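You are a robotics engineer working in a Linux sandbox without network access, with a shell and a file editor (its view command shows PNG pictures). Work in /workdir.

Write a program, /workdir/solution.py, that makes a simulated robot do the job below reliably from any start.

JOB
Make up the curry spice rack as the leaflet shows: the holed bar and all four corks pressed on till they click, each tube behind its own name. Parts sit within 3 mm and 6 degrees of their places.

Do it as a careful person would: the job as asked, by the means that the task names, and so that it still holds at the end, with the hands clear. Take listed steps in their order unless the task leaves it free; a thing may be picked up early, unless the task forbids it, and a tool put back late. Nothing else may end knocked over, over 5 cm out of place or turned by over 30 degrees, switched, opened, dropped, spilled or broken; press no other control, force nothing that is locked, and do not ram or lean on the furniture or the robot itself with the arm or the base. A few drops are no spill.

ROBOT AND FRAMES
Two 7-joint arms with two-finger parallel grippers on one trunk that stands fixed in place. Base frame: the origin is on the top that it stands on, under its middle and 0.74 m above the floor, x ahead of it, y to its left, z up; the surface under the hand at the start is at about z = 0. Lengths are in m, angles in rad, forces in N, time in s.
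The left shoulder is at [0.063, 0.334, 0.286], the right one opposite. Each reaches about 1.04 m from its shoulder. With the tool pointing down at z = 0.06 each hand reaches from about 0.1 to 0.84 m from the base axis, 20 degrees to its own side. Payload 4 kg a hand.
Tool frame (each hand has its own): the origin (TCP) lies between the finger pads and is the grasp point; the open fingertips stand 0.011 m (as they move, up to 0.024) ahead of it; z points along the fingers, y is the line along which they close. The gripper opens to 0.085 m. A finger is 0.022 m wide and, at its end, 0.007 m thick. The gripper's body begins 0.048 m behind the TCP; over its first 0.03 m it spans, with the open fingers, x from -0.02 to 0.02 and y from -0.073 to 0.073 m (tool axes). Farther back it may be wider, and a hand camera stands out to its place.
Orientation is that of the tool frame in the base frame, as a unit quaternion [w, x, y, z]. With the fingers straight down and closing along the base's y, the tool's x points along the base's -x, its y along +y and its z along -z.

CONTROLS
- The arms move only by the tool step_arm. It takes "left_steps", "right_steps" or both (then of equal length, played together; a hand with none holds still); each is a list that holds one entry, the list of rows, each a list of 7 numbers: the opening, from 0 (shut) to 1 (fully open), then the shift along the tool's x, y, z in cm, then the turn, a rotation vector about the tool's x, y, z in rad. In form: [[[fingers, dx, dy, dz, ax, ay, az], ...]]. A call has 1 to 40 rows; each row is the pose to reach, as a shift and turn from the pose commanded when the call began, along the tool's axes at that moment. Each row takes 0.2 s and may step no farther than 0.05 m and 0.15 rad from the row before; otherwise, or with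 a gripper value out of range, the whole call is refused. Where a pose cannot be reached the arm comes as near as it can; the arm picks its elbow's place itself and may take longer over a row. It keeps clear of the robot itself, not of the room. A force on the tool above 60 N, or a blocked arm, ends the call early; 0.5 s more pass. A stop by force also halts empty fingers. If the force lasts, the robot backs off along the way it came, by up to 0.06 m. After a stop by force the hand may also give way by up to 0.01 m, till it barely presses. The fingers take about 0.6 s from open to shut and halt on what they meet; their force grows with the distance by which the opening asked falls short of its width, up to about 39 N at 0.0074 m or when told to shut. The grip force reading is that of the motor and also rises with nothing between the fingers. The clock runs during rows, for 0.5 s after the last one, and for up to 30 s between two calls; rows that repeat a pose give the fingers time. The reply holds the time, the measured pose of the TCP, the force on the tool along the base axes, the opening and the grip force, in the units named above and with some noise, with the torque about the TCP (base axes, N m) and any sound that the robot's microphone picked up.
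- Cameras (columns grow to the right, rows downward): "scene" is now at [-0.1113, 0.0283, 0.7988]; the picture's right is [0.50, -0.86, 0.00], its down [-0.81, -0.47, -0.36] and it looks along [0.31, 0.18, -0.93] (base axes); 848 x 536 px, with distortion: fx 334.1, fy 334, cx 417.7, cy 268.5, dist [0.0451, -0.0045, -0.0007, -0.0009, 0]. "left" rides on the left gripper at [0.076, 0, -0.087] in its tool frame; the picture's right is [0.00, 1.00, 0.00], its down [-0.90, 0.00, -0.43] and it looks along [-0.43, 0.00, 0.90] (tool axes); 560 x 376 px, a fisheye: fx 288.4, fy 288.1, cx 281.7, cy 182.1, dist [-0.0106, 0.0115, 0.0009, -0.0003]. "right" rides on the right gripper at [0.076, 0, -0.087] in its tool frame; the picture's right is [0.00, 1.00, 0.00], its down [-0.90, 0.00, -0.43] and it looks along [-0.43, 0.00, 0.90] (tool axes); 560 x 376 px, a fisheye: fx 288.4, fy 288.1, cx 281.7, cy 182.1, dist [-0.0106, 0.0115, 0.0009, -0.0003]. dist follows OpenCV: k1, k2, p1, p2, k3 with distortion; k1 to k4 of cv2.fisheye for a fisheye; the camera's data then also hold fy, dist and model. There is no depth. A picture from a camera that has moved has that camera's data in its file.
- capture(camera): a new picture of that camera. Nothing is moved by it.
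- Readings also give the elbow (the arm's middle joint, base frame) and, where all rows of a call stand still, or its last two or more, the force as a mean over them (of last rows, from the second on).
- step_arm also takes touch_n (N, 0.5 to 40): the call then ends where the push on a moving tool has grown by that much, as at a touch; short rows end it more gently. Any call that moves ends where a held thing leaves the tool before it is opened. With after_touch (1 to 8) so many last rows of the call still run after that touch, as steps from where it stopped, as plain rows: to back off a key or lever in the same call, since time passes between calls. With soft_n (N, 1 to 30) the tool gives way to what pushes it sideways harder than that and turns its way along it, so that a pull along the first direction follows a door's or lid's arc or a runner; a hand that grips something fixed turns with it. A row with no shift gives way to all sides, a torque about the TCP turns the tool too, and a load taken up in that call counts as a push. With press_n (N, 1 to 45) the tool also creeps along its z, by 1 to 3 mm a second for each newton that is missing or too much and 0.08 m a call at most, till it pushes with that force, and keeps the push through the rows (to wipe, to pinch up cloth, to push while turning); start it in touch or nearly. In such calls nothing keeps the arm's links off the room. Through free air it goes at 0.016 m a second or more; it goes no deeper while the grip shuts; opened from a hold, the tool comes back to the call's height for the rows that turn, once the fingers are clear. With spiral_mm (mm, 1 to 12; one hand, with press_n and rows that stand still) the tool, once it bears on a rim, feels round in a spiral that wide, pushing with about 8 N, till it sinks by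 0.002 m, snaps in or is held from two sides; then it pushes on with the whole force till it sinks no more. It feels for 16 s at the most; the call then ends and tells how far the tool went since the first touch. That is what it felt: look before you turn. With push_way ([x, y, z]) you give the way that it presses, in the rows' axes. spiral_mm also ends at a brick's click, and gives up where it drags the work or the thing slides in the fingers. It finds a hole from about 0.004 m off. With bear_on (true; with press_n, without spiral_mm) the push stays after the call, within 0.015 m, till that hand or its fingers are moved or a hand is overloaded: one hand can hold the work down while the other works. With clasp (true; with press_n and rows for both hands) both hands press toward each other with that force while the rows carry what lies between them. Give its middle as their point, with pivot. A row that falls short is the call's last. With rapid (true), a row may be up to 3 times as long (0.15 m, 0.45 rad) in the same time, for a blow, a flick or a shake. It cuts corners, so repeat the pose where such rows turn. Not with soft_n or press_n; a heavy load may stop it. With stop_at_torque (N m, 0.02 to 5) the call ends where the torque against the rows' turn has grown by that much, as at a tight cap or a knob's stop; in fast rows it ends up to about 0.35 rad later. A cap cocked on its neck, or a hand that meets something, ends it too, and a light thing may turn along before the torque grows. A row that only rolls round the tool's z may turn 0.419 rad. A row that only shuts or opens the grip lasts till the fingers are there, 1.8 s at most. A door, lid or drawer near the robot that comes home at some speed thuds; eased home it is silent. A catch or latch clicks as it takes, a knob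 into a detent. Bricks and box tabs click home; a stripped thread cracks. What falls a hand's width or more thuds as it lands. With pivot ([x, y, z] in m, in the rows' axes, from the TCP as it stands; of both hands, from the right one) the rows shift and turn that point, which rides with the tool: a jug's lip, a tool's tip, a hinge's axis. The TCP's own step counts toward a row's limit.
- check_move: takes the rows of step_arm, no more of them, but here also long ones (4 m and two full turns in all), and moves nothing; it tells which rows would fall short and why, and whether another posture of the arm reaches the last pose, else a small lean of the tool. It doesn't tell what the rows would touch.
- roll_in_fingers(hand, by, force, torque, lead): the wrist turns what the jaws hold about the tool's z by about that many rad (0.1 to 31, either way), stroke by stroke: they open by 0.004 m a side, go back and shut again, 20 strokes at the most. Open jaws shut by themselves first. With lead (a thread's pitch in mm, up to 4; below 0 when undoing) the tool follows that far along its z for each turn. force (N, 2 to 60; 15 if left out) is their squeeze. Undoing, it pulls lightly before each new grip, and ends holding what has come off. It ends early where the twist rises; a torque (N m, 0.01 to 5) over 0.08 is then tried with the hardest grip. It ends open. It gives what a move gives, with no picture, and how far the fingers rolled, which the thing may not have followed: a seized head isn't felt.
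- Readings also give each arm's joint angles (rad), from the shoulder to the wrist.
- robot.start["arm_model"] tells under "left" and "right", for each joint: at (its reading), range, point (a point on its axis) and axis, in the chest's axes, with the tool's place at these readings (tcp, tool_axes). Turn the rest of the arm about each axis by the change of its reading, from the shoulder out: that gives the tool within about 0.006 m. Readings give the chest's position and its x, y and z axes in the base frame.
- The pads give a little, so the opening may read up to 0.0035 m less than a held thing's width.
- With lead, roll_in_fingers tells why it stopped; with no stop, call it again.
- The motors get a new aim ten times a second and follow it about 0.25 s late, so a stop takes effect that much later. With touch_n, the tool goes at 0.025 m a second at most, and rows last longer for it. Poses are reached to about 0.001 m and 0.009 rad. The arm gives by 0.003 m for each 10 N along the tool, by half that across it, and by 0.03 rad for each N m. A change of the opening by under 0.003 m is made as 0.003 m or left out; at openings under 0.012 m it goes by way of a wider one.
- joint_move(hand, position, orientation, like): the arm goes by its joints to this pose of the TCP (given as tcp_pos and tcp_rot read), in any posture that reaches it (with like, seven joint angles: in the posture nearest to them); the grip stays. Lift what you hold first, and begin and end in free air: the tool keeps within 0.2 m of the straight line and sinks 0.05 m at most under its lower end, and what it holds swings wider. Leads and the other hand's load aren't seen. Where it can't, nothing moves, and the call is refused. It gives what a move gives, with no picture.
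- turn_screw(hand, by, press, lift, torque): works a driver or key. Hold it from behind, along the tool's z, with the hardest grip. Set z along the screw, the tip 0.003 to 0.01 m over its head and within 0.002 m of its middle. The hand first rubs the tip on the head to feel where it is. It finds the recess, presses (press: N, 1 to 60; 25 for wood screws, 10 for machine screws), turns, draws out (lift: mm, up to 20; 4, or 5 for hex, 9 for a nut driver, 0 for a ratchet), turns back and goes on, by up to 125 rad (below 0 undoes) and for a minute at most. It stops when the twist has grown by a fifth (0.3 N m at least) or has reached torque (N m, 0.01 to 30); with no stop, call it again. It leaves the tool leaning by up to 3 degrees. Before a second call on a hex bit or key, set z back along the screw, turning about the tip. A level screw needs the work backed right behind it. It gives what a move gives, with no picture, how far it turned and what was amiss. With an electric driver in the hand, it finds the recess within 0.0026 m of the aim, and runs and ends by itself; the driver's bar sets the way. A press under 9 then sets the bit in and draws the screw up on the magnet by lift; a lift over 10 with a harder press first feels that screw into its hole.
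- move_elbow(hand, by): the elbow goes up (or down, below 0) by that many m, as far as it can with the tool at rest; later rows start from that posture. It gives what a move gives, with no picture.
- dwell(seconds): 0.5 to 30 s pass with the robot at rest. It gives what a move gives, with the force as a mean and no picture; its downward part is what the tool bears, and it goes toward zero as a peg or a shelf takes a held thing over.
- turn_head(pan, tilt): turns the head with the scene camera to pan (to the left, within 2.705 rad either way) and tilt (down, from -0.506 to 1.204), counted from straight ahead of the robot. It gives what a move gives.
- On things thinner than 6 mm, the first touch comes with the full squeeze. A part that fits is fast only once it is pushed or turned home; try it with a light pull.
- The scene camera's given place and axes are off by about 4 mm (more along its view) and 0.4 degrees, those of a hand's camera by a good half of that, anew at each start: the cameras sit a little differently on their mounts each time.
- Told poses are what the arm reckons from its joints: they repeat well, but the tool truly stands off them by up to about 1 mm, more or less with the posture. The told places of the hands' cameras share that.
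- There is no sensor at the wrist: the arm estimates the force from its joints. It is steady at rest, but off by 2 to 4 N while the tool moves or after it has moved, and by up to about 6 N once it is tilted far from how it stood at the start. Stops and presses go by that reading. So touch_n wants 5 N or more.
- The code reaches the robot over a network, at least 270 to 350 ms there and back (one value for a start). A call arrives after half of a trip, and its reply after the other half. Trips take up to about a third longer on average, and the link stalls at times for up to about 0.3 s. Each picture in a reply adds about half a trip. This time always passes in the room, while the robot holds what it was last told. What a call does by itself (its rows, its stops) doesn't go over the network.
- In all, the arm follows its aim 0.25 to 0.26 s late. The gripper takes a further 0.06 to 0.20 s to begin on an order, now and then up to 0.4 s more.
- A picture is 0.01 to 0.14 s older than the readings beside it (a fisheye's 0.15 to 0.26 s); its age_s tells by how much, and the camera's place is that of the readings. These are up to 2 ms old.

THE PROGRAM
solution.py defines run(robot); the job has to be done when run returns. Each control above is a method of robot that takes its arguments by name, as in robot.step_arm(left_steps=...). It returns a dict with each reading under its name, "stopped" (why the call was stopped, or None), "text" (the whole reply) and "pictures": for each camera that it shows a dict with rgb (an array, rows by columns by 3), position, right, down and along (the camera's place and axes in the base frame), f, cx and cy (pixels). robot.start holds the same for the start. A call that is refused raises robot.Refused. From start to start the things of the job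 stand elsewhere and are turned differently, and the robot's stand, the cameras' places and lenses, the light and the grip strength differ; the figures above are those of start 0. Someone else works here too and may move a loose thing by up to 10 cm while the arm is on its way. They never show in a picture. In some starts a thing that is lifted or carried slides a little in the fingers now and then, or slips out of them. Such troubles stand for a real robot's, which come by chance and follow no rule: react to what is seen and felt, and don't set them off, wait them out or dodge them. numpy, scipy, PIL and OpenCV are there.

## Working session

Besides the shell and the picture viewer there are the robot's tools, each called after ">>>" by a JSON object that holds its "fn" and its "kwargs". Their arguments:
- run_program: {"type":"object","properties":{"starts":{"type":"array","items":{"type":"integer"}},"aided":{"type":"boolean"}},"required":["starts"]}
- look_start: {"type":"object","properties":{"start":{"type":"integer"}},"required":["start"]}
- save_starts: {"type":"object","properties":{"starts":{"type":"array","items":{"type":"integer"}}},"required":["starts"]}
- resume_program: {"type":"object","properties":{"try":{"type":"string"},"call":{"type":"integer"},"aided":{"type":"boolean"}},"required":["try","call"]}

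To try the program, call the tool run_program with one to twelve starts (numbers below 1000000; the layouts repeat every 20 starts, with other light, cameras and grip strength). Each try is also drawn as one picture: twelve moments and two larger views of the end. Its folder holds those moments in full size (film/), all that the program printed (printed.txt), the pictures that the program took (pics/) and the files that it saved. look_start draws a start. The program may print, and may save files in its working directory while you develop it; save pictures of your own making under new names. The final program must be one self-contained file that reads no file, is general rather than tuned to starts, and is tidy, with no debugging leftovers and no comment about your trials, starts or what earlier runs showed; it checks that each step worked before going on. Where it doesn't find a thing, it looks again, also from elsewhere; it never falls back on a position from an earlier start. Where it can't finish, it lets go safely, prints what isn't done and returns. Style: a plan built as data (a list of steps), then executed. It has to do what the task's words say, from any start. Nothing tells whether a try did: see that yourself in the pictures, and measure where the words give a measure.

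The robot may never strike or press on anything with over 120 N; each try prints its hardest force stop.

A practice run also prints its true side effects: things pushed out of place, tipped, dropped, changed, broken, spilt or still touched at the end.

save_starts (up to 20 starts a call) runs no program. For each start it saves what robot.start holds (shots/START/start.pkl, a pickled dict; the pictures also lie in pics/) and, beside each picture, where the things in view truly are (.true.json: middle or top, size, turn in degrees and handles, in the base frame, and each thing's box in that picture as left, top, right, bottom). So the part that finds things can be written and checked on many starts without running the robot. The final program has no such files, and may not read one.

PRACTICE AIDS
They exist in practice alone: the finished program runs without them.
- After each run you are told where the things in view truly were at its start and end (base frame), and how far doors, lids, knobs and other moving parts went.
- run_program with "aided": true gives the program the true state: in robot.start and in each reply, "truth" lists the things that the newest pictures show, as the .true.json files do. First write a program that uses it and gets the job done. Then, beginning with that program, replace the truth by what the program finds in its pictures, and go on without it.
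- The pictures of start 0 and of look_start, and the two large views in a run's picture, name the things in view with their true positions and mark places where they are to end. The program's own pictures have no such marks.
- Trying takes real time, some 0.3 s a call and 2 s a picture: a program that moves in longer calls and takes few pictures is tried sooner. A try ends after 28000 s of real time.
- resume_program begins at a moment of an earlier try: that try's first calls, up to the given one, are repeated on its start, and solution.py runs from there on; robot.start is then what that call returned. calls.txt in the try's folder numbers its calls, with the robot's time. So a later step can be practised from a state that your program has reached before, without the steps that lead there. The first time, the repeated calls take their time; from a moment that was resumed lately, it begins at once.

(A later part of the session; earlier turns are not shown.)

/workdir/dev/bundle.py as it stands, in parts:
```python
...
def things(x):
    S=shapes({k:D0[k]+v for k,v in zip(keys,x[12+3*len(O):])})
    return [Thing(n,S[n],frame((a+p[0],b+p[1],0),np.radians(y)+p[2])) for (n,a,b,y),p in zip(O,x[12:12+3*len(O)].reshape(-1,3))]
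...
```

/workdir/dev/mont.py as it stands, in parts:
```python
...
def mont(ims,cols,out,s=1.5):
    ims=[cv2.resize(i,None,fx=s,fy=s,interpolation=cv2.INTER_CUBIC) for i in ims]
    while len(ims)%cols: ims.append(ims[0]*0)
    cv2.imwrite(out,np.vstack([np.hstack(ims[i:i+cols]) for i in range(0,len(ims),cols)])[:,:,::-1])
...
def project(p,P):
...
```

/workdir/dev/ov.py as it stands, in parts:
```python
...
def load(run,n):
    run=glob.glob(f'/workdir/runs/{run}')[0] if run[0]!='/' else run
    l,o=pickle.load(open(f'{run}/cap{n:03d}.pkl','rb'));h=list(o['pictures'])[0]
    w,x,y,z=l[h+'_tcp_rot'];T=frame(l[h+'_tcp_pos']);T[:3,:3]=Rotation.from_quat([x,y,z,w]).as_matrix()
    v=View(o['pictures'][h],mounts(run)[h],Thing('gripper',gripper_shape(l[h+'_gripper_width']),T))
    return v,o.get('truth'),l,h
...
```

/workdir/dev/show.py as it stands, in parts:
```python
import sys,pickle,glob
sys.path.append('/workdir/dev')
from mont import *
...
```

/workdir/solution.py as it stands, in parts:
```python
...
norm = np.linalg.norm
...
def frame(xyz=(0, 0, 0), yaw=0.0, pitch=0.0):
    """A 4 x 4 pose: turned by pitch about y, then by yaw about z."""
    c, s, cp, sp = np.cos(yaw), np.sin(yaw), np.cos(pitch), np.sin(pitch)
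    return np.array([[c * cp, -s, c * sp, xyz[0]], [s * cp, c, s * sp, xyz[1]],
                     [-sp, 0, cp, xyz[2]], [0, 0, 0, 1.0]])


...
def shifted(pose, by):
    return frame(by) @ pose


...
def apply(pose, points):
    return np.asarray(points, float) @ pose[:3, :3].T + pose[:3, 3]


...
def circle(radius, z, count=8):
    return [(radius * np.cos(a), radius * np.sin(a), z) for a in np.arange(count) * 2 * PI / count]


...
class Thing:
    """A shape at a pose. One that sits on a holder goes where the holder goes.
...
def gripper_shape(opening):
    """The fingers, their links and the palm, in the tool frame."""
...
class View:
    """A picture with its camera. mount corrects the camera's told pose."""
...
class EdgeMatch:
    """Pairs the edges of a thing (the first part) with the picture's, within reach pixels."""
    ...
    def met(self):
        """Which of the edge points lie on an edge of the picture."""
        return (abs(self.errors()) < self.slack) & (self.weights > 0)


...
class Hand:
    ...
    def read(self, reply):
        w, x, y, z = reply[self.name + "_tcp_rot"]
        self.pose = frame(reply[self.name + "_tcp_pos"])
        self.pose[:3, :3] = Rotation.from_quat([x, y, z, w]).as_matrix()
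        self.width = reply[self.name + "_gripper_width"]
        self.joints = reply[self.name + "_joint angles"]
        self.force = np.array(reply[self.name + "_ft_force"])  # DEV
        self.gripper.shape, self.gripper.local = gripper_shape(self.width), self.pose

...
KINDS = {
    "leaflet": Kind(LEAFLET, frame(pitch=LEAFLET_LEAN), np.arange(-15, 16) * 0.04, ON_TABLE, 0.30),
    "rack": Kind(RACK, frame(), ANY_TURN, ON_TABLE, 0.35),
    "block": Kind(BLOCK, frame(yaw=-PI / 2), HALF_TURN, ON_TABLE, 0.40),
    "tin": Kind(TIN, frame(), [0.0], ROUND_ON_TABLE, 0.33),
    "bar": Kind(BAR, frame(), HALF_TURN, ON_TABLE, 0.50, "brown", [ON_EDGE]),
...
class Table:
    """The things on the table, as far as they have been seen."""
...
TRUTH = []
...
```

View /tmp/m.png

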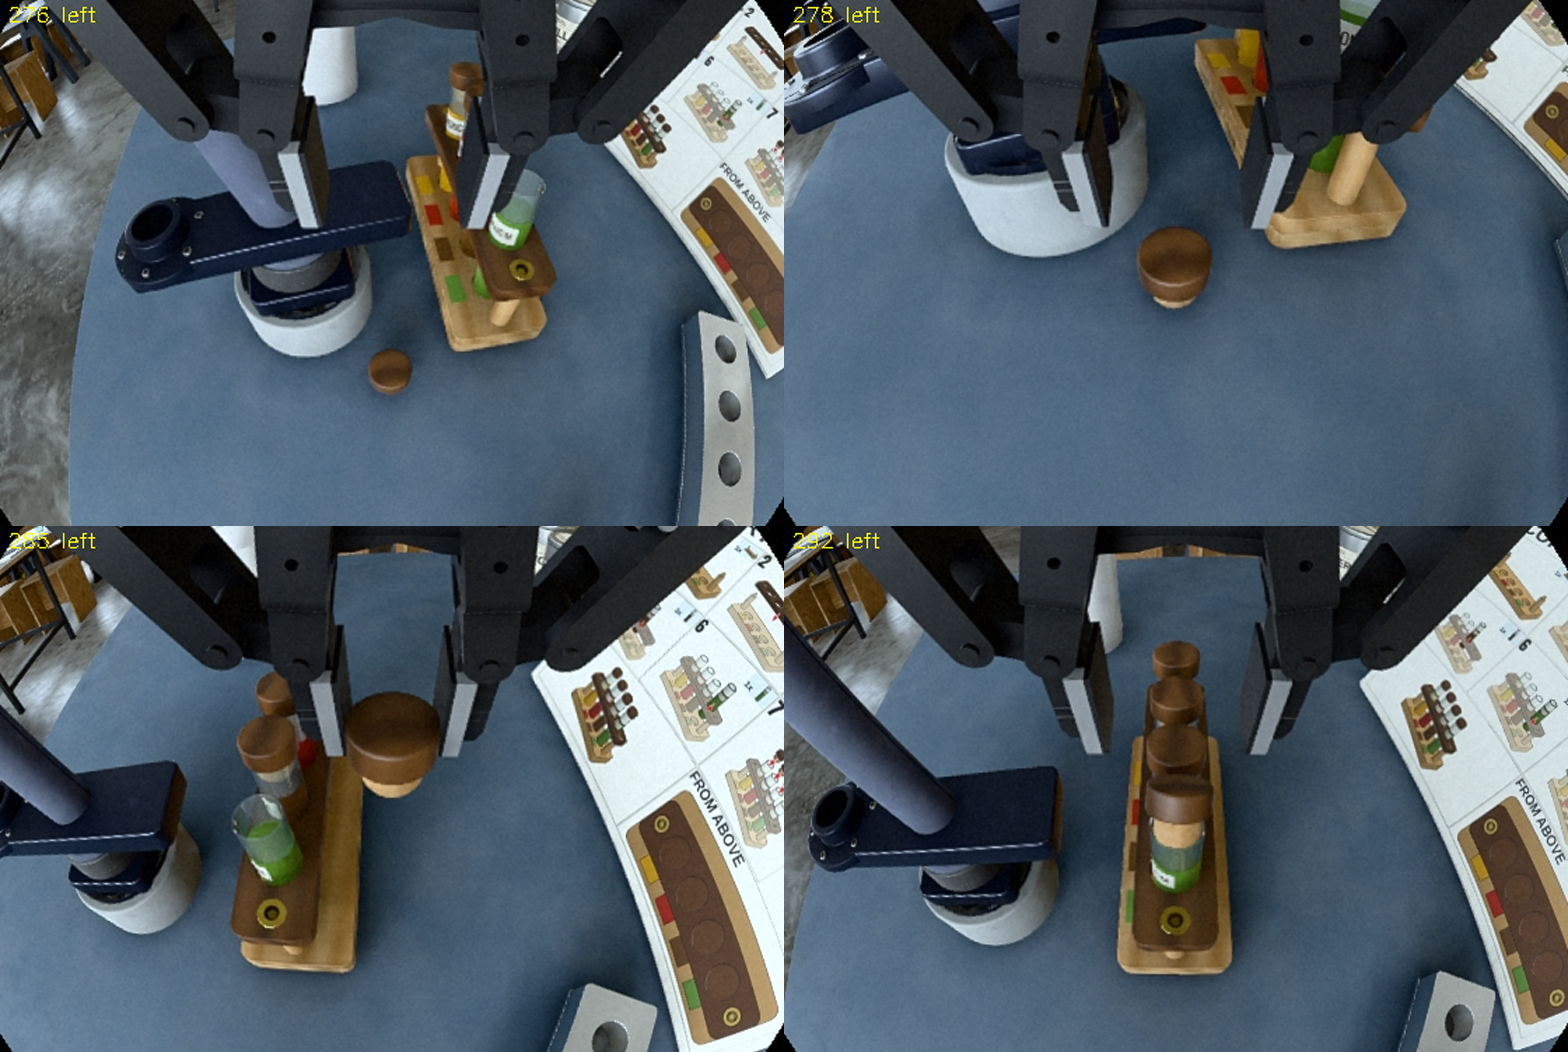

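```bash
cd /workdir; for s in 1 4 9; do echo == $s; grep -E "mount|calib|held|short|seated|grasp" runs/010_start$s/log.txt | cut -c1-190; done; python3 - <<'E'
import pickle
for n in (285,287,253,222):
    l,o=pickle.load(open(f'runs/010_start4/cap{n}.pkl','rb'))
    print(l['left_gripper_width'],l['right_gripper_width'],[t for t in o['truth'] if 'cork' in t['name']][:4])
E
```

```text
== 1
[6 18s] STEP calibrate the left camera
[22 48s] mount [-0.4   0.66  1.14] [-10.1   1.9   3.2] 5
[22 48s] calib rack q=0.88 at [0.252 0.053 0.04 ] d=[-12.6  -1.7   0. ] r=[ 0.   0.  -0.2] ERR [ 0.3 -0.2  0. ] yaw -0.2 tilt 0/0.0
[22 48s] STEP calibrate the right camera
[41 86s] mount [0.06 1.18 4.38] [-0.7 -2.6  1.7] 5
[41 86s] calib rack q=0.96 at [0.252 0.054 0.04 ] d=[-12.3  -0.9   0. ] r=[ 0.   0.  -0.1] ERR [0.5 0.7 0. ] yaw -0.1 tilt 0/0.0
[41 86s] STEP calibrate the scene camera
[47 102s] grasp left 0.37 [-0.34  0.37  0.02 -0.82  0.  ] [-0.96  0.34  0.09  0.66  0.  ]
[59 125s] held bar q=0.94 at [0.291 0.1   0.107] d=[ 0.1 -0.5  0.6] r=[0.  0.2 0.2] ERR [ 0.6 -0.6 -1.1] yaw -0.1 tilt 0/0.3 [0.94 0.9  0.89 0.35 0.35]
[61 127s] held bar q=0.94 at [0.291 0.099 0.109] d=[ 0.2 -0.2  0.4] r=[0.  0.1 0.2] ERR [ 0.2 -0.3 -0.5] yaw -0.2 tilt 0/0.3 [0.94 0.89 0.88 0.35 0.32]
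[63 133s] short 0.9 True [-1.1  0.4  1.9]
[66 136s] seated bar q=0.96 at [0.252 0.053 0.076] d=[0. 0. 0.] r=[0. 0. 0.] ERR [ 0.2 -0.2 -1. ] yaw -0.2 tilt 0/0.0
[77 156s] grasp right 1.45 [0.39 0.32 0.11 0.6  0.  ] [ 0.97  0.42  0.12 -2.08  0.  ]
[89 181s] held turmeric q=0.89 at [ 0.256 -0.03   0.165] d=[-0.1 -0.2 -0.8] r=[-0.1 -0.1 -0. ] ERR [0.  0.3 0.1] yaw -6.0 tilt 0/0.4 [0.89 0.86 0.63 0.6  0.55 0.5  0.52 0.68 0.66 0.6  0.62 0
[91 183s] held turmeric q=0.90 at [ 0.258 -0.028  0.162] d=[-0.5 -0.5 -1.5] r=[-0.1 -0.1 -0. ] ERR [-0.1  0.7  0.6] yaw -6.0 tilt 0/0.2 [0.9  0.84 0.65 0.6  0.58 0.48 0.5  0.67 0.68 0.64 0.6
[93 193s] short 1.2 True [0.  1.2 3.8]
[96 196s] seated turmeric q=0.99 at [0.296 0.017 0.07 ] d=[0. 0. 0.] r=[0. 0. 0.] ERR [-0.9  0.9 -0.5] yaw -6.0 tilt 0/0.0
[99 204s] grasp right 1.65 [0.62 0.39 0.11 0.38 0.  ] [ 1.06  0.43  0.12 -2.16  0.  ]
[111 229s] held chilli q=0.88 at [0.306 0.088 0.209] d=[-0.1 -0.6 -0.5] r=[-0.2 -0.1 -0. ] ERR [0.5 1.  0.3] yaw 0.1 tilt 0/0.2 [0.88 0.87 0.73 0.67 0.54 0.53 0.52 0.6  0.63 0.62 0.61 0.51]
[113 231s] held chilli q=0.92 at [0.306 0.088 0.161] d=[-0.3 -0.9 -1.4] r=[-0.2 -0.1 -0. ] ERR [-0.1  0.7  0.6] yaw -0.2 tilt 0/0.0 [0.92 0.89 0.7  0.65 0.54 0.51 0.51 0.67 0.63 0.64 0.55 0.
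[115 242s] short 1.2 True [0.8 0.8 2.2]
[118 244s] seated chilli q=0.98 at [0.267 0.041 0.07 ] d=[0. 0. 0.] r=[0. 0. 0.] ERR [ 0.2  1.2 -0.5] yaw -0.1 tilt 0/0.0
[121 253s] grasp right 1.99 [0.24 0.3  0.11 0.75 0.  ] [ 1.15  0.43  0.12 -2.25  0.  ]
[133 278s] held cumin q=0.89 at [0.199 0.019 0.193] d=[ 0.7  0.7 16.7] r=[ 0.1  0.4 -0. ] ERR [-0.1  0.4  0.8] yaw 0.0 tilt 1/0.3 [0.54 0.55 0.54 0.68 0.65 0.84 0.86 0.89 0.87 0.86 0.64 0.6 
[135 280s] held cumin q=0.89 at [0.199 0.02  0.161] d=[ 0.6  0.7 16.8] r=[ 0.   0.3 -0. ] ERR [0.1 0.1 1.3] yaw -0.1 tilt 0/0.1 [0.55 0.52 0.53 0.67 0.63 0.87 0.88 0.89 0.89 0.88 0.64 0.63]
[137 290s] short 0.7 True [ 0.3 -0.9  1.8]
[140 293s] seated cumin q=0.93 at [0.238 0.066 0.07 ] d=[0. 0. 0.] r=[0. 0. 0.] ERR [ 0.4 -0.4 -0.5] yaw -0.1 tilt 0/0.0
[143 302s] grasp right 2.16 [0.51 0.35 0.11 0.48 0.  ] [ 1.23  0.45  0.12 -2.33  0.  ]
[155 326s] held cardamom q=0.94 at [0.248 0.135 0.211] d=[-0.1 -0.6 -1.4] r=[-0.3  0.2  0. ] ERR [-0.7  0.4  0.8] yaw -5.0 tilt 0/0.3 [0.94 0.88 0.71 0.67 0.59 0.57 0.56 0.57 0.66 0.64 0.67 
[157 329s] held cardamom q=0.96 at [0.248 0.137 0.161] d=[-0.2 -0.2 -1. ] r=[-0.2  0.2  0. ] ERR [-0.4  0.7  1.1] yaw -5.0 tilt 0/0.2 [0.96 0.91 0.72 0.67 0.61 0.52 0.53 0.68 0.7  0.7  0.67 
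[159 339s] short 0.6 True [ 0.1 -0.6  3.4]
[162 342s] seated cardamom q=0.99 at [0.209 0.091 0.07 ] d=[0. 0. 0.] r=[0. 0. 0.] ERR [-0.   0.7 -0.5] yaw -8.2 tilt 0/0.0
[165 351s] grasp right 0.34 [1.14 0.56 0.04 1.08 0.  ] [0.97 0.42 0.15 1.07 0.  ]
[177 377s] held cork q=1.00 at [0.335 0.063 0.164] d=[0.2 0.5 1.1] r=[-0.  -0.2 -0. ] ERR [ 1.4 -0.7 -1.1] yaw -51.2 tilt 0/0.1 [1.   0.97 0.97 0.97 0.1 ]
[179 379s] held cork q=1.00 at [0.334 0.063 0.162] d=[0.1 0.3 0.7] r=[-0.  -0.2 -0. ] ERR [ 1.3 -0.6 -1.3] yaw -51.2 tilt 0/0.0 [1.   0.97 0.97 0.97 0.07]
[181 386s] short 0.4 True [0.1 0.2 2.8]
[184 388s] seated cork q=0.74 at [0.296 0.017 0.127] d=[0. 0. 0.] r=[0. 0. 0.] ERR [-0.7  1.1 -1. ] yaw -51.1 tilt 0/0.0
[195 409s] grasp left 0.69 [0.33 0.27 0.04 0.59 0.  ] [-0.95  0.35  0.15  0.65  0.  ]
[203 423s] grasp right 1.01 [1.23 0.67 0.04 0.99 0.  ] [1.06 0.43 0.15 0.98 0.  ]
[216 451s] held cork q=1.00 at [0.306 0.088 0.178] d=[0.  0.7 0.4] r=[ 0.  -0.3 -0. ] ERR [ 0.4  0.2 -0.4] yaw -85.7 tilt 0/0.1 [1.   0.97 0.97 0.5  0.18]
[218 453s] held cork q=1.00 at [0.306 0.088 0.162] d=[-0.1  0.4 -0. ] r=[-0.  -0.3 -0. ] ERR [0.3 0.7 0.3] yaw -85.7 tilt 0/0.1 [1.   0.97 0.97 0.34 0.07]
[220 459s] short 1.4 True [ 0.5 -0.2  3.3]
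[223 462s] seated cork q=0.91 at [0.267 0.042 0.127] d=[0. 0. 0.] r=[0. 0. 0.] ERR [ 0.2  0.8 -1. ] yaw -85.1 tilt 0/0.0
[235 484s] grasp right 1.18 [ 1.38  0.6   0.04 -1.52  0.  ] [1.15 0.43 0.15 0.89 0.  ]
[248 514s] held cork q=1.00 at [0.277 0.113 0.179] d=[-0.2  0.5 -0.5] r=[ 0.  -0.2  0. ] ERR [0.4 1.  0.7] yaw 82.0 tilt 0/0.2 [1.   0.94 0.38 0.14 0.1 ]
[250 516s] held cork q=0.97 at [0.277 0.113 0.163] d=[-0.6  0.8 -1.7] r=[ 0.  -0.3  0. ] ERR [-0.1  0.7  2. ] yaw 81.9 tilt 0/0.3 [0.97 0.49 0.4  0.   0.1 ]
[252 522s] short 3.0 True [-0.5 -0.9  3.6]
[255 524s] seated cork q=0.96 at [0.238 0.066 0.127] d=[0. 0. 0.] r=[0. 0. 0.] ERR [ 0.3  0.1 -1. ] yaw 81.8 tilt 0/0.0
[267 547s] grasp left 2.66 [0.55 0.25 0.04 0.38 0.17] [-0.96  0.34  0.15  0.66  0.17]
[279 567s] held cork q=1.00 at [0.249 0.137 0.177] d=[-0.2 -0.5  0. ] r=[ 0.  -0.2 -0. ] ERR [ 0.2 -0.1  0.4] yaw -2.0 tilt 0/0.4 [ 1.    0.97  0.06  0.16 -0.03]
[281 569s] held cork q=1.00 at [0.249 0.136 0.161] d=[-0.2 -0.3 -0.2] r=[ 0.  -0.2 -0. ] ERR [-0.4  0.1  0.4] yaw -2.0 tilt 0/0.4 [ 1.    0.97  0.1   0.13 -0.03]
[283 575s] short 1.9 True [ 1.1 -0.5  1. ]
[286 578s] seated cork q=0.95 at [0.209 0.09  0.127] d=[0. 0. 0.] r=[0. 0. 0.] ERR [-0.4  0.2 -1. ] yaw -2.3 tilt 0/0.0
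== 4
[5 20s] STEP calibrate the left camera
[22 52s] mount [ 0.58  0.18 -0.97] [-2.2 -1.  -5.1] 5
[22 52s] calib rack q=0.96 at [0.14  0.021 0.04 ] d=[-0.7 -2.6  0. ] r=[0.  0.  0.3] ERR [-0.5 -0.5 -0. ] yaw -0.3 tilt 0/0.0
[22 52s] STEP calibrate the right camera
[41 89s] mount [-0.5   3.28 -1.22] [-2.1  0.6 -3.3] 5
[41 89s] calib rack q=0.89 at [0.141 0.022 0.04 ] d=[0.4 0.5 0. ] r=[ 0.   0.  -0.1] ERR [-0.1 -0.1 -0. ] yaw -0.4 tilt 0/0.0
[41 89s] STEP calibrate the scene camera
[47 107s] grasp right 2.98 [1.23 0.58 0.02 0.01 0.  ] [ 1.34  0.36  0.09 -0.29  0.  ]
[60 135s] held bar q=0.87 at [0.2   0.016 0.107] d=[0.6 0.2 0.2] r=[ 0.1 -0.   0.3] ERR [-0.2 -0.3  0.1] yaw -0.4 tilt 1/0.3 [0.87 0.84 0.85 0.87 0.38]
[62 137s] held bar q=0.87 at [0.201 0.016 0.108] d=[-0.1 -0.   0. ] r=[ 0.1 -0.   0.3] ERR [-0.2 -0.2  0.2] yaw -0.3 tilt 1/0.2 [0.87 0.84 0.85 0.33 0.39]
[64 143s] short 1.4 True [0.3 1.6 0.9]
[67 146s] seated bar q=0.99 at [0.14  0.021 0.076] d=[0. 0. 0.] r=[0. 0. 0.] ERR [ 0.5 -0.5 -1. ] yaw -0.4 tilt 0/0.0
[79 169s] grasp left 1.3 [-1.23  0.61  0.11 -0.52  0.  ] [-1.24  0.27  0.12 -0.04  0.  ]
[92 197s] held turmeric q=0.94 at [0.206 0.071 0.166] d=[-0.2 -0.6 -1.5] r=[ 0.2 -0.   0. ] ERR [-0.1 -0.8  0.8] yaw 0.4 tilt 1/0.2 [0.94 0.69 0.74 0.6  0.57 0.55 0.52 0.61 0.64 0.65 0.64 0.
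[94 199s] held turmeric q=0.95 at [0.207 0.071 0.162] d=[-0.4 -0.5 -0.8] r=[ 0.2  0.1 -0. ] ERR [-0.  -0.7  1.6] yaw -0.0 tilt 0/0.1 [0.95 0.92 0.73 0.75 0.61 0.56 0.53 0.61 0.72 0.66 0.61 0
[96 209s] short 0.6 True [-0.1 -0.5  0.7]
[99 212s] seated turmeric q=1.00 at [0.147 0.078 0.069] d=[0. 0. 0.] r=[0. 0. 0.] ERR [-0.2 -0.6 -0.5] yaw -0.3 tilt 0/0.0
[102 221s] grasp right 0.8 [0.58 0.31 0.11 0.01 0.  ] [ 1.35  0.38  0.12 -0.29  0.  ]
[114 243s] held chilli q=0.91 at [0.202 0.034 0.209] d=[-0.2 -0.1 -0.4] r=[-0.1  0.1  0. ] ERR [-0.3 -1.3  0.1] yaw 0.7 tilt 0/0.2 [0.91 0.86 0.7  0.74 0.7  0.65 0.55 0.66 0.66 0.66 0.65 0.5
[116 246s] held chilli q=0.85 at [0.203 0.034 0.161] d=[ 0.2 -0.5 -0.2] r=[-0.2  0.2  0. ] ERR [-0.4 -0.8  0.2] yaw 0.7 tilt 0/0.2 [0.85 0.83 0.83 0.67 0.66 0.58 0.53 0.49 0.61 0.61 0.59 0.5
[118 256s] short 0.1 True [-0.3  1.3  3.9]
[121 259s] seated chilli q=1.00 at [0.143 0.041 0.069] d=[0. 0. 0.] r=[0. 0. 0.] ERR [-0.  -1.3 -0.5] yaw 0.6 tilt 0/0.0
[124 268s] grasp left 1.59 [-1.3   0.64  0.11 -0.45  0.  ] [-1.33  0.34  0.12  0.05  0.  ]
[137 297s] held cumin q=0.87 at [ 0.198 -0.003  0.21 ] d=[-0.7  0.6 -0.4] r=[-0.2 -0.  -0. ] ERR [-0.9  0.5  0.1] yaw -0.3 tilt 0/0.2 [0.85 0.87 0.68 0.67 0.57 0.52 0.56 0.61 0.61 0.61 0.52 
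[139 299s] held cumin q=0.91 at [ 0.199 -0.003  0.162] d=[-0.3  0.2 -1.2] r=[-0.1 -0.   0. ] ERR [-0.5 -0.4  0.7] yaw -0.3 tilt 0/0.3 [0.91 0.89 0.75 0.68 0.59 0.54 0.56 0.63 0.63 0.68 0.6  
[141 310s] short 0.9 True [-0.1 -0.7  0.4]
[144 312s] seated cumin q=0.98 at [0.138 0.003 0.069] d=[0. 0. 0.] r=[0. 0. 0.] ERR [-0.6 -0.7 -0.5] yaw -0.3 tilt 0/0.0
[148 324s] grasp right 0.83 [0.5  0.26 0.11 0.09 0.  ] [ 1.32  0.3   0.12 -0.26  0.  ]
[160 345s] held cardamom q=0.81 at [ 0.192 -0.041  0.209] d=[-0.9 -1.  -0.7] r=[-0.3 -0.5 -0. ] ERR [ 0.  -0.1  1. ] yaw 0.7 tilt 1/0.6 [0.81 0.79 0.6  0.61 0.6  0.51 0.45 0.52 0.55 0.56 0.5
[162 348s] held cardamom q=0.82 at [ 0.194 -0.042  0.161] d=[-0.7 -0.9 -1.2] r=[-0.3 -0.4 -0. ] ERR [ 0.2 -1.1  0.2] yaw 0.5 tilt 0/0.3 [0.82 0.74 0.63 0.61 0.55 0.56 0.47 0.48 0.54 0.57 0.5
[164 358s] short 1.1 True [-2.3  0.3  3.6]
[167 361s] seated cardamom q=0.98 at [ 0.135 -0.034  0.069] d=[0. 0. 0.] r=[0. 0. 0.] ERR [-0.6 -0.4 -0.5] yaw 0.9 tilt 0/0.0
[170 370s] grasp left 0.03 [-1.03  0.43  0.04 -0.14  0.  ] [-1.23  0.27  0.15 -0.04  0.  ]
[178 392s] grasp left 0.1 [-1.02  0.37  0.04  0.37  0.  ] [-1.24  0.27  0.15 -0.04  0.  ]
[190 417s] held cork q=1.00 at [0.206 0.072 0.165] d=[0.  0.1 0.3] r=[ 0.  -0.2  0. ] ERR [-0.6  0.2 -0.5] yaw -33.9 tilt 0/0.3 [1.   0.97 0.97 0.18 0.  ]
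[192 418s] held cork q=1.00 at [0.207 0.072 0.162] d=[-0.   0.1  0.1] r=[ 0.  -0.1  0. ] ERR [-0.   0.3 -0.5] yaw -33.8 tilt 0/0.1 [1.   0.97 0.97 0.21 0.03]
[194 425s] short 1.2 True [0.  0.5 1.9]
[197 428s] seated cork q=1.00 at [0.147 0.079 0.127] d=[0. 0. 0.] r=[0. 0. 0.] ERR [-0.6  1.2 -1. ] yaw -34.1 tilt 0/0.0
[210 451s] grasp left 0.51 [-0.52  0.33  0.04 -1.96  0.  ] [-1.29  0.3   0.15  0.01  0.  ]
[222 477s] held cork q=1.00 at [0.202 0.034 0.178] d=[-0.1  0.2 -0.1] r=[-0.  -0.2 -0. ] ERR [ 0.2 -0.   0.1] yaw -48.2 tilt 0/0.4 [1.   0.97 0.97 0.16 0.  ]
[224 479s] held cork q=1.00 at [0.202 0.035 0.162] d=[-0.2  0.  -0.3] r=[-0.  -0.2 -0. ] ERR [-0.5  0.5 -0.2] yaw -48.8 tilt 0/0.1 [1.   0.97 0.97 0.18 0.07]
[226 485s] short 1.9 True [0.6 0.1 1. ]
[229 488s] seated cork q=0.98 at [0.143 0.041 0.127] d=[0. 0. 0.] r=[0. 0. 0.] ERR [-0.7 -1.1 -1. ] yaw -48.1 tilt 0/0.0
[240 509s] grasp right 1.46 [1.58 0.53 0.04 1.95 0.  ] [ 1.34  0.34  0.15 -0.27  0.  ]
[253 543s] held cork q=0.93 at [ 0.201 -0.002  0.179] d=[-0.2 -0.  -0.2] r=[-0.  -0.2 -0. ] ERR [-0.2 -1.1 -0.1] yaw -52.7 tilt 0/0.3 [0.93 0.9  0.9  0.07 0.16]
[255 545s] held cork q=0.93 at [ 0.199 -0.003  0.162] d=[-0.2 -0.1 -0.5] r=[-0.  -0.2 -0. ] ERR [ 0.  -1.4  0.3] yaw -53.0 tilt 0/0.2 [0.93 0.9  0.9  0.11 0.24]
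[257 552s] short 1.8 True [-0.3 -1.1  2.9]
[260 555s] seated cork q=0.93 at [0.139 0.003 0.127] d=[0. 0. 0.] r=[0. 0. 0.] ERR [ 0.3  0.2 -1. ] yaw -53.1 tilt 0/0.0
[273 581s] grasp left 9.61 [-1.63  0.46  0.04  0.2   0.17] [-1.41  0.43  0.15  0.13  0.17]
[285 606s] held cork q=0.97 at [ 0.195 -0.041  0.169] d=[ 2.2 -0.1  8.3] r=[ 0.   0.3 -0. ] ERR [ 0.7  6.  -8. ] yaw 21.9 tilt 0/0.4 [0.42 0.29 0.97 0.97 0.94]
[287 608s] held cork q=0.94 at [ 0.195 -0.041  0.162] d=[2.  0.3 7.8] r=[ 0.   0.3 -0. ] ERR [ 0.6  6.9 -8.2] yaw 21.9 tilt 0/0.3 [0.28 0.28 0.94 0.94 0.94]
[289 614s] short 5.0 True [0.4 0.4 0. ]
[292 617s] seated cork q=0.43 at [ 0.135 -0.034  0.127] d=[0. 0. 0.] r=[0. 0. 0.] ERR [-2.2 -3.5 -6. ] yaw 27.0 tilt 34/0.0
== 9
[6 19s] STEP calibrate the left camera
[22 48s] mount [-1.78  3.84  0.17] [-3.9  5.7  0.7] 5
[22 48s] calib rack q=0.90 at [0.244 0.139 0.04 ] d=[-6.9 -2.9  0. ] r=[0.  0.  0.1] ERR [0.4 1.  0. ] yaw -0.4 tilt 0/0.0
[22 48s] STEP calibrate the right camera
[40 82s] mount [-0.86  1.46 -5.12] [-4.4  4.5 -2.2] 5
[40 82s] calib rack q=0.82 at [0.245 0.139 0.04 ] d=[ 0.3 -0.1  0. ] r=[0.  0.  0.3] ERR [0.8 1.  0. ] yaw -0.2 tilt 0/0.0
[40 82s] STEP calibrate the scene camera
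[46 97s] grasp left 0.56 [-0.36  0.31  0.02 -0.97  0.  ] [-0.8   0.27  0.09 -0.27  0.  ]
[58 118s] held bar q=0.98 at [0.305 0.145 0.109] d=[-0.3 -0.5  0.4] r=[-0.  -0.1 -0. ] ERR [ 0.2  1.1 -0.5] yaw 0.5 tilt 0/0.2 [0.98 0.95 0.96 0.33 0.41]
[60 120s] held bar q=0.98 at [0.304 0.144 0.108] d=[-0.5 -0.1  0.5] r=[-0. -0.  0.] ERR [-0.   1.2 -1. ] yaw 0.5 tilt 0/0.3 [0.98 0.94 0.94 0.38 0.39]
[62 125s] short 0.7 True [0.5 0.3 1.2]
[65 128s] seated bar q=0.98 at [0.245 0.139 0.076] d=[0. 0. 0.] r=[0. 0. 0.] ERR [-0.3  1.1 -1. ] yaw 0.5 tilt 0/0.0
[76 148s] grasp left 1.81 [-1.28  0.57  0.11 -0.18  0.  ] [-0.64  0.22  0.12 -0.43  0.  ]
[89 176s] held turmeric q=0.88 at [0.179 0.19  0.166] d=[ 0.3 -0.4 -1.1] r=[ 0.1 -0.3  0. ] ERR [0.1 1.3 0.1] yaw 5.6 tilt 0/0.2 [0.88 0.83 0.64 0.65 0.63 0.54 0.53 0.6  0.62 0.63 0.63 0.54]
[91 178s] held turmeric q=0.88 at [0.18  0.189 0.162] d=[ 0.2 -0.3 -0.6] r=[ 0.1 -0.2  0. ] ERR [-0.3  1.  -0.2] yaw 5.5 tilt 0/0.2 [0.88 0.85 0.63 0.63 0.6  0.57 0.52 0.57 0.64 0.64 0.63 0.
[93 188s] short -0.2 True [0.2 0.2 0.8]
[96 190s] seated turmeric q=1.00 at [0.239 0.195 0.07 ] d=[0. 0. 0.] r=[0. 0. 0.] ERR [-0.2  1.4 -0.5] yaw 5.5 tilt 0/0.0
[100 200s] grasp right 0.72 [0.85 0.29 0.11 0.03 0.  ] [1.21 0.52 0.12 0.05 0.  ]
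[112 223s] held chilli q=0.90 at [0.182 0.152 0.21 ] d=[-0.2 -0.1 -0.6] r=[-0.  -0.2 -0. ] ERR [0.  0.1 0.3] yaw 5.6 tilt 0/0.4 [0.9  0.87 0.7  0.67 0.6  0.52 0.5  0.66 0.65 0.66 0.65 0.54]
[114 225s] held chilli q=0.91 at [0.183 0.152 0.161] d=[ 0.2 -0.2  0.1] r=[-0.1  0.1  0. ] ERR [ 0.4 -0.1  0.1] yaw 4.9 tilt 0/0.3 [0.91 0.88 0.64 0.67 0.6  0.58 0.59 0.53 0.64 0.64 0.62 0.5
[116 235s] short -0.1 True [-0.4 -0.9  1. ]
[119 238s] seated chilli q=0.84 at [0.243 0.158 0.07 ] d=[0. 0. 0.] r=[0. 0. 0.] ERR [ 0.   0.5 -0.5] yaw 4.7 tilt 0/0.0
[122 248s] grasp left 1.29 [-1.32  0.61  0.11 -0.13  0.  ] [-0.84  0.28  0.12 -0.23  0.  ]
[135 275s] held cumin q=0.86 at [0.188 0.114 0.21 ] d=[ 0.  -0.  -0.7] r=[-0.  -0.2 -0. ] ERR [0.2 1.  0.3] yaw 0.4 tilt 0/0.4 [0.86 0.83 0.65 0.57 0.51 0.51 0.49 0.51 0.53 0.59 0.58 0.51]
[137 278s] held cumin q=0.88 at [0.187 0.114 0.161] d=[-0.  -0.3 -0.1] r=[ 0.  -0.1  0. ] ERR [-0.   1.   0.3] yaw 0.3 tilt 0/0.2 [0.88 0.88 0.68 0.66 0.6  0.54 0.54 0.55 0.57 0.63 0.63 0.53
[139 288s] short -0.1 True [-0.2  0.8  1. ]
[142 291s] seated cumin q=0.95 at [0.247 0.12  0.07 ] d=[0. 0. 0.] r=[0. 0. 0.] ERR [-0.3  2.3 -0.5] yaw 0.5 tilt 0/0.0
[145 298s] grasp left 0.73 [-1.22  0.52  0.11 -0.23  0.  ] [-0.91  0.31  0.12 -0.16  0.  ]
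[157 323s] held cardamom q=0.89 at [0.191 0.078 0.211] d=[-0.9 -0.3 -0.9] r=[ 0.1  0.4 -0. ] ERR [-0.2  0.6  1.1] yaw -0.6 tilt 1/0.7 [0.89 0.87 0.56 0.58 0.56 0.52 0.54 0.58 0.62 0.61 0.58 
[159 325s] held cardamom q=0.87 at [0.19  0.077 0.162] d=[-1.5 -0.1 -0.9] r=[ 0.1  0.4 -0. ] ERR [0.1 1.2 0.6] yaw -0.7 tilt 1/0.4 [0.87 0.87 0.61 0.61 0.59 0.51 0.56 0.59 0.63 0.63 0.54 0.5
[161 335s] short 0.6 True [-0.6  0.2  1. ]
[164 338s] seated cardamom q=0.97 at [0.25  0.082 0.07 ] d=[0. 0. 0.] r=[0. 0. 0.] ERR [ 0.2  1.2 -0.5] yaw -0.6 tilt 0/0.0
[167 346s] grasp right 0.27 [ 1.21  0.33  0.04 -0.04  0.  ] [1.24 0.56 0.15 0.02 0.  ]
[179 371s] held cork q=0.90 at [0.18  0.189 0.164] d=[-1.3 -0.2  1.3] r=[-0.  -0.4 -0. ] ERR [ 0.8 -1.  -1.1] yaw 81.6 tilt 0/0.6 [0.9  0.87 0.9  0.04 0.1 ]
[181 372s] held cork q=0.90 at [0.179 0.191 0.164] d=[-0.3 -0.6 -0.8] r=[-0.  -0.1 -0. ] ERR [0.4 0.7 0.3] yaw 81.6 tilt 0/0.3 [0.9  0.87 0.4  0.11 0.07]
[183 378s] short 13.8 True [0.  0.2 1.4]
[186 380s] held cork q=0.93 at [0.181 0.19  0.162] d=[-0.  0. -0.] r=[-0.  -0.1 -0. ] ERR [-0.   0.2 -0.3] yaw 81.6 tilt 1/0.4 [0.93 0.9  0.9  0.25 0.  ]
[188 386s] short 13.0 True [ 1.2 -0.5 -1.1]
[191 388s] held cork q=0.90 at [0.181 0.19  0.162] d=[-0.5 -0.   1.1] r=[-0.  -0.1  0. ] ERR [ 0.7 -0.3 -1.3] yaw 81.2 tilt 1/0.4 [0.89 0.9  0.86 0.35 0.  ]
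[193 394s] short 0.3 True [ 1.2 -1.2  1.7]
[196 397s] seated cork q=0.80 at [0.24  0.195 0.127] d=[0. 0. 0.] r=[0. 0. 0.] ERR [ 0.5  1.5 -1. ] yaw 80.7 tilt 0/0.0
[207 419s] grasp left 0.09 [-0.87  0.42  0.04 -0.04  0.  ] [-0.76  0.25  0.15 -0.32  0.  ]
[219 442s] held cork q=1.00 at [0.303 0.165 0.178] d=[-0.  -0.1 -0. ] r=[ 0. -0.  0.] ERR [-0.3  1.6  0. ] yaw 23.9 tilt 0/0.1 [1.   0.97 0.9  0.36 0.  ]
[221 444s] held cork q=0.90 at [0.302 0.164 0.161] d=[-0.6  0.   0.8] r=[-0.  -0.2  0. ] ERR [-0.5  2.1 -1.5] yaw 23.9 tilt 0/0.1 [0.89 0.9  0.86 0.26 0.04]
[223 450s] short 0.2 True [0.1 1.3 2.4]
[226 453s] seated cork q=0.91 at [0.243 0.158 0.127] d=[0. 0. 0.] r=[0. 0. 0.] ERR [-0.4  1.8 -1. ] yaw 23.5 tilt 0/0.0
[237 472s] grasp right 0.51 [ 1.46  0.43  0.04 -0.03  0.  ] [1.18 0.49 0.15 0.09 0.  ]
[249 497s] held cork q=0.90 at [0.188 0.113 0.176] d=[-1.1  0.2  2. ] r=[-0.  -0.3  0. ] ERR [ 0.6 -1.1 -1.9] yaw -6.4 tilt 0/0.2 [0.9  0.87 0.9  0.11 0.04]
[251 499s] held cork q=0.93 at [0.187 0.114 0.161] d=[-1.2  0.3  1.7] r=[-0.  -0.4  0. ] ERR [ 1.  -1.2 -2.6] yaw -6.5 tilt 1/0.1 [0.9  0.9  0.93 0.01 0.04]
[253 505s] short 11.0 True [ 0.7 -1.7 -0.1]
[256 508s] held cork q=0.97 at [0.186 0.115 0.163] d=[-0.   0.1 -0.2] r=[-0.   0.1  0. ] ERR [0.2 0.  0.3] yaw -6.3 tilt 2/0.8 [0.97 0.94 0.94 0.26 0.  ]
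[258 512s] short 12.8 True [-0.3 -3.3  0.3]
[261 515s] held cork q=0.94 at [0.186 0.114 0.16 ] d=[-1.   0.1  2.1] r=[-0.  -0.1  0. ] ERR [ 0.3 -1.4 -2.1] yaw -7.1 tilt 2/0.2 [0.93 0.94 0.94 0.22 0.04]
[263 522s] short -0.4 True [-0.8 -2.2  2.2]
[266 525s] seated cork q=0.60 at [0.247 0.12  0.127] d=[0. 0. 0.] r=[0. 0. 0.] ERR [-0.2  1.6 -1. ] yaw -8.3 tilt 0/0.0
[278 548s] grasp right 6.82 [ 1.06  0.38  0.03  1.68 -0.51] [ 0.89  0.33  0.15  0.38 -0.51]
[291 575s] held cork q=0.97 at [0.192 0.076 0.173] d=[-2.5  0.2  4.3] r=[0. 0. 0.] ERR [ 0.2  0.7 -5.2] yaw 65.6 tilt 1/0.1 [0.87 0.81 0.97 0.74 0.69]
[293 577s] held cork q=0.92 at [0.191 0.076 0.165] d=[-0.1  0.4  0.4] r=[-0.  0. -0.] ERR [-0.2  0.2 -0.7] yaw 64.6 tilt 1/0.1 [0.92 0.76 0.82 0.76 0.59]
[295 579s] held cork q=0.94 at [0.192 0.077 0.158] d=[-2.5  0.4  4.5] r=[0.  0.1 0. ] ERR [ 0.3  0.2 -4.8] yaw 65.6 tilt 1/0.1 [0.89 0.74 0.94 0.76 0.67]
[297 580s] held cork q=0.97 at [0.192 0.077 0.162] d=[-2.5  0.2  4.2] r=[0. 0. 0.] ERR [-0.1  0.  -5. ] yaw 65.6 tilt 1/0.0 [0.92 0.79 0.97 0.79 0.7 ]
[299 586s] short -3.6 False [ 0.9 -1.3  4.2]
[302 589s] held cork q=0.97 at [0.19  0.076 0.162] d=[-2.6  0.4  4. ] r=[0.  0.1 0. ] ERR [ 0.5  0.7 -5. ] yaw 65.7 tilt 1/0.1 [0.89 0.84 0.97 0.76 0.71]
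[304 595s] short 8.2 True [ 2.2 -1.5  0. ]
[307 598s] held cork q=0.87 at [0.192 0.077 0.161] d=[-2.4  0.5  4.7] r=[0.  0.1 0. ] ERR [ 0.8  0.6 -5.7] yaw 65.7 tilt 2/0.3 [0.86 0.84 0.87 0.76 0.73]
[309 604s] short -3.9 True [ 2.6 -1.8  1.9]
[312 608s] seated cork q=0.48 at [0.251 0.082 0.127] d=[0. 0. 0.] r=[0. 0. 0.] ERR [ 0.6  1.4 -1. ] yaw 71.7 tilt 0/0.0
0.0287 0.0 [{'name': 'cork stopper', 'centre': [0.194, -0.047, 0.177], 'size': [0.029, 0.029, 0.026], 'yaw': 62.0, 'tilt': 0, 'foot_top_z': [0.164, 0.191]}, {'name': 'cork stopper', 'centre': [0.14, 0.004, 0.127], 'size': [0.029, 0.029, 0.026], 'yaw': -43.0, 'tilt': 0, 'foot_top_z': [0.114, 0.14]}, {'name': 'cork stopper', 'centre': [0.144, 0.042, 0.127], 'size': [0.029, 0.029, 0.026], 'yaw': -47.0, 'tilt': 0, 'foot_top_z': [0.114, 0.14]}, {'name': 'cork stopper', 'centre': [0.148, 0.079, 0.127], 'size': [0.029, 0.029, 0.026], 'yaw': -62.0, 'tilt': 0, 'foot_top_z': [0.114, 0.14]}]
0.0287 0.0 [{'name': 'cork stopper', 'centre': [0.194, -0.048, 0.17], 'size': [0.029, 0.029, 0.026], 'yaw': 62.0, 'tilt': 0, 'foot_top_z': [0.157, 0.183]}, {'name': 'cork stopper', 'centre': [0.14, 0.004, 0.127], 'size': [0.029, 0.029, 0.026], 'yaw': -43.0, 'tilt': 0, 'foot_top_z': [0.114, 0.14]}, {'name': 'cork stopper', 'centre': [0.144, 0.042, 0.127], 'size': [0.029, 0.029, 0.026], 'yaw': -47.0, 'tilt': 0, 'foot_top_z': [0.114, 0.14]}, {'name': 'cork stopper', 'centre': [0.148, 0.079, 0.127], 'size': [0.029, 0.029, 0.026], 'yaw': -62.0, 'tilt': 0, 'foot_top_z': [0.114, 0.14]}]
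0.0 0.0287 [{'name': 'cork stopper', 'centre': [0.045, -0.081, 0.013], 'size': [0.029, 0.029, 0.026], 'yaw': 53.0, 'tilt': 0, 'foot_top_z': [0.0, 0.026]}, {'name': 'cork stopper', 'centre': [0.201, -0.001, 0.179], 'size': [0.029, 0.029, 0.026], 'yaw': -43.0, 'tilt': 0, 'foot_top_z': [0.166, 0.192]}, {'name': 'cork stopper', 'centre': [0.144, 0.041, 0.127], 'size': [0.029, 0.029, 0.026], 'yaw': -48.0, 'tilt': 0, 'foot_top_z': [0.114, 0.14]}, {'name': 'cork stopper', 'centre': [0.148, 0.079, 0.127], 'size': [0.029, 0.029, 0.026], 'yaw': -62.0, 'tilt': 0, 'foot_top_z': [0.114, 0.14]}]
0.0284 0.0381 [{'name': 'cork stopper', 'centre': [0.045, -0.081, 0.013], 'size': [0.029, 0.029, 0.026], 'yaw': 53.0, 'tilt': 0, 'foot_top_z': [0.0, 0.026]}, {'name': 'cork stopper', 'centre': [0.056, 0.2, 0.013], 'size': [0.029, 0.029, 0.026], 'yaw': 98.0, 'tilt': 0, 'foot_top_z': [0.0, 0.026]}, {'name': 'cork stopper', 'centre': [0.202, 0.034, 0.178], 'size': [0.029, 0.029, 0.026], 'yaw': -48.0, 'tilt': 0, 'foot_top_z': [0.165, 0.191]}, {'name': 'cork stopper', 'centre': [0.148, 0.079, 0.127], 'size': [0.029, 0.029, 0.026], 'yaw': -62.0, 'tilt': 0, 'foot_top_z': [0.114, 0.14]}]
```

```bash
cd /workdir; cat > dev/ov.py <<'E'
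import sys,pickle,glob,re
sys.path.append('/workdir/dev');sys.path.append('/workdir')
import solution
from solution import *
from mont import mont
np.set_printoptions(suppress=True,linewidth=200)
class FakeHand:
    def __init__(s,y): s.shoulder=np.array([0.063,y,0.286])
def load(run,n):
    """view, table, truth, readings, hand name, held part, hold"""
    run=glob.glob(f'/workdir/runs/{run}')[0] if run[0]!='/' else run
    l,o=pickle.load(open(f'{run}/cap{n:03d}.pkl','rb'));h=list(o['pictures'])[0];st=l['state']
    g=None
    if h=='scene':
        v=View(o['pictures'][h]); v.told=shifted(v.told,st['shift'])
    else:
        w,x,y,z=l[h+'_tcp_rot'];T=frame(l[h+'_tcp_pos']);T[:3,:3]=Rotation.from_quat([x,y,z,w]).as_matrix()
        g=Thing('gripper',gripper_shape(l[h+'_gripper_width']),T)
        v=View(o['pictures'][h],st['mounts'][h=='right'],g)
    table=Table([FakeHand(.334),FakeHand(-.334)]);held=None
    for name,local,holder,doubt in st['things']:
        t=Thing(name,KINDS[name].shape,local);t.doubtful=doubt;table.things.append(t)
    for t,(_,_,holder,_) in zip(table.things,st['things']):
        if holder=='hand': t.holder=g;held=t
        elif holder is not None: t.holder=table.things[holder]
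    solution.TRUTH[:]=o.get('truth') or []
    return v,table,o.get('truth'),l,h,held,st['hold']
def overlay(v,parts,others=(),s=5,box=None,draw=True):
    m=EdgeMatch(v,parts,others,2);px=v.project(apply(parts[0].pose,m.points))
    im=cv2.resize(v.lens['rgb'],None,fx=s,fy=s,interpolation=cv2.INTER_CUBIC)
    if draw:
      for p,ok in zip(px,m.met()):
        cv2.circle(im,tuple(((p+.5)*s-.5).round().astype(int).tolist()),1,(0,255,0) if ok else (255,0,255),-1)
    c=(px.min(0)+px.max(0))/2;w,h=box or (100,200)
    im=cv2.getRectSubPix(im,(w*s,h*s),tuple((c*s).round().tolist()))
    return np.ascontiguousarray(im[::-1,::-1])
def true_thing(truth,name,near):
    t=min([x for x in truth if name in x['name'] and 'tin' not in x['name']],key=lambda x:norm(np.subtract(x['centre'],near)))
    th=Thing(name,KINDS[name].shape,frame(yaw=np.radians(t['yaw'])))
    th.local=shifted(th.local,t['centre']-th.middle);return th
E
python3 - <<'E'
import sys;sys.path.append('/workdir/dev')
from ov import *
ims=[]
for run,n in (('010_start4',276),('010_start4',278),('010_start4',285),('010_start4',215),('010_start4',222),('010_start9',291)):
    v,table,truth,l,h,held,hold=load(run,n)
    c=true_thing(truth,'cork',v.gripper.place if held else v.gripper.place*(1,1,0))
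    ims.append(overlay(v,[c],box=(100,100)))
mont(ims,3,'/tmp/m.png',1)
E
```

```text
(no output)
```

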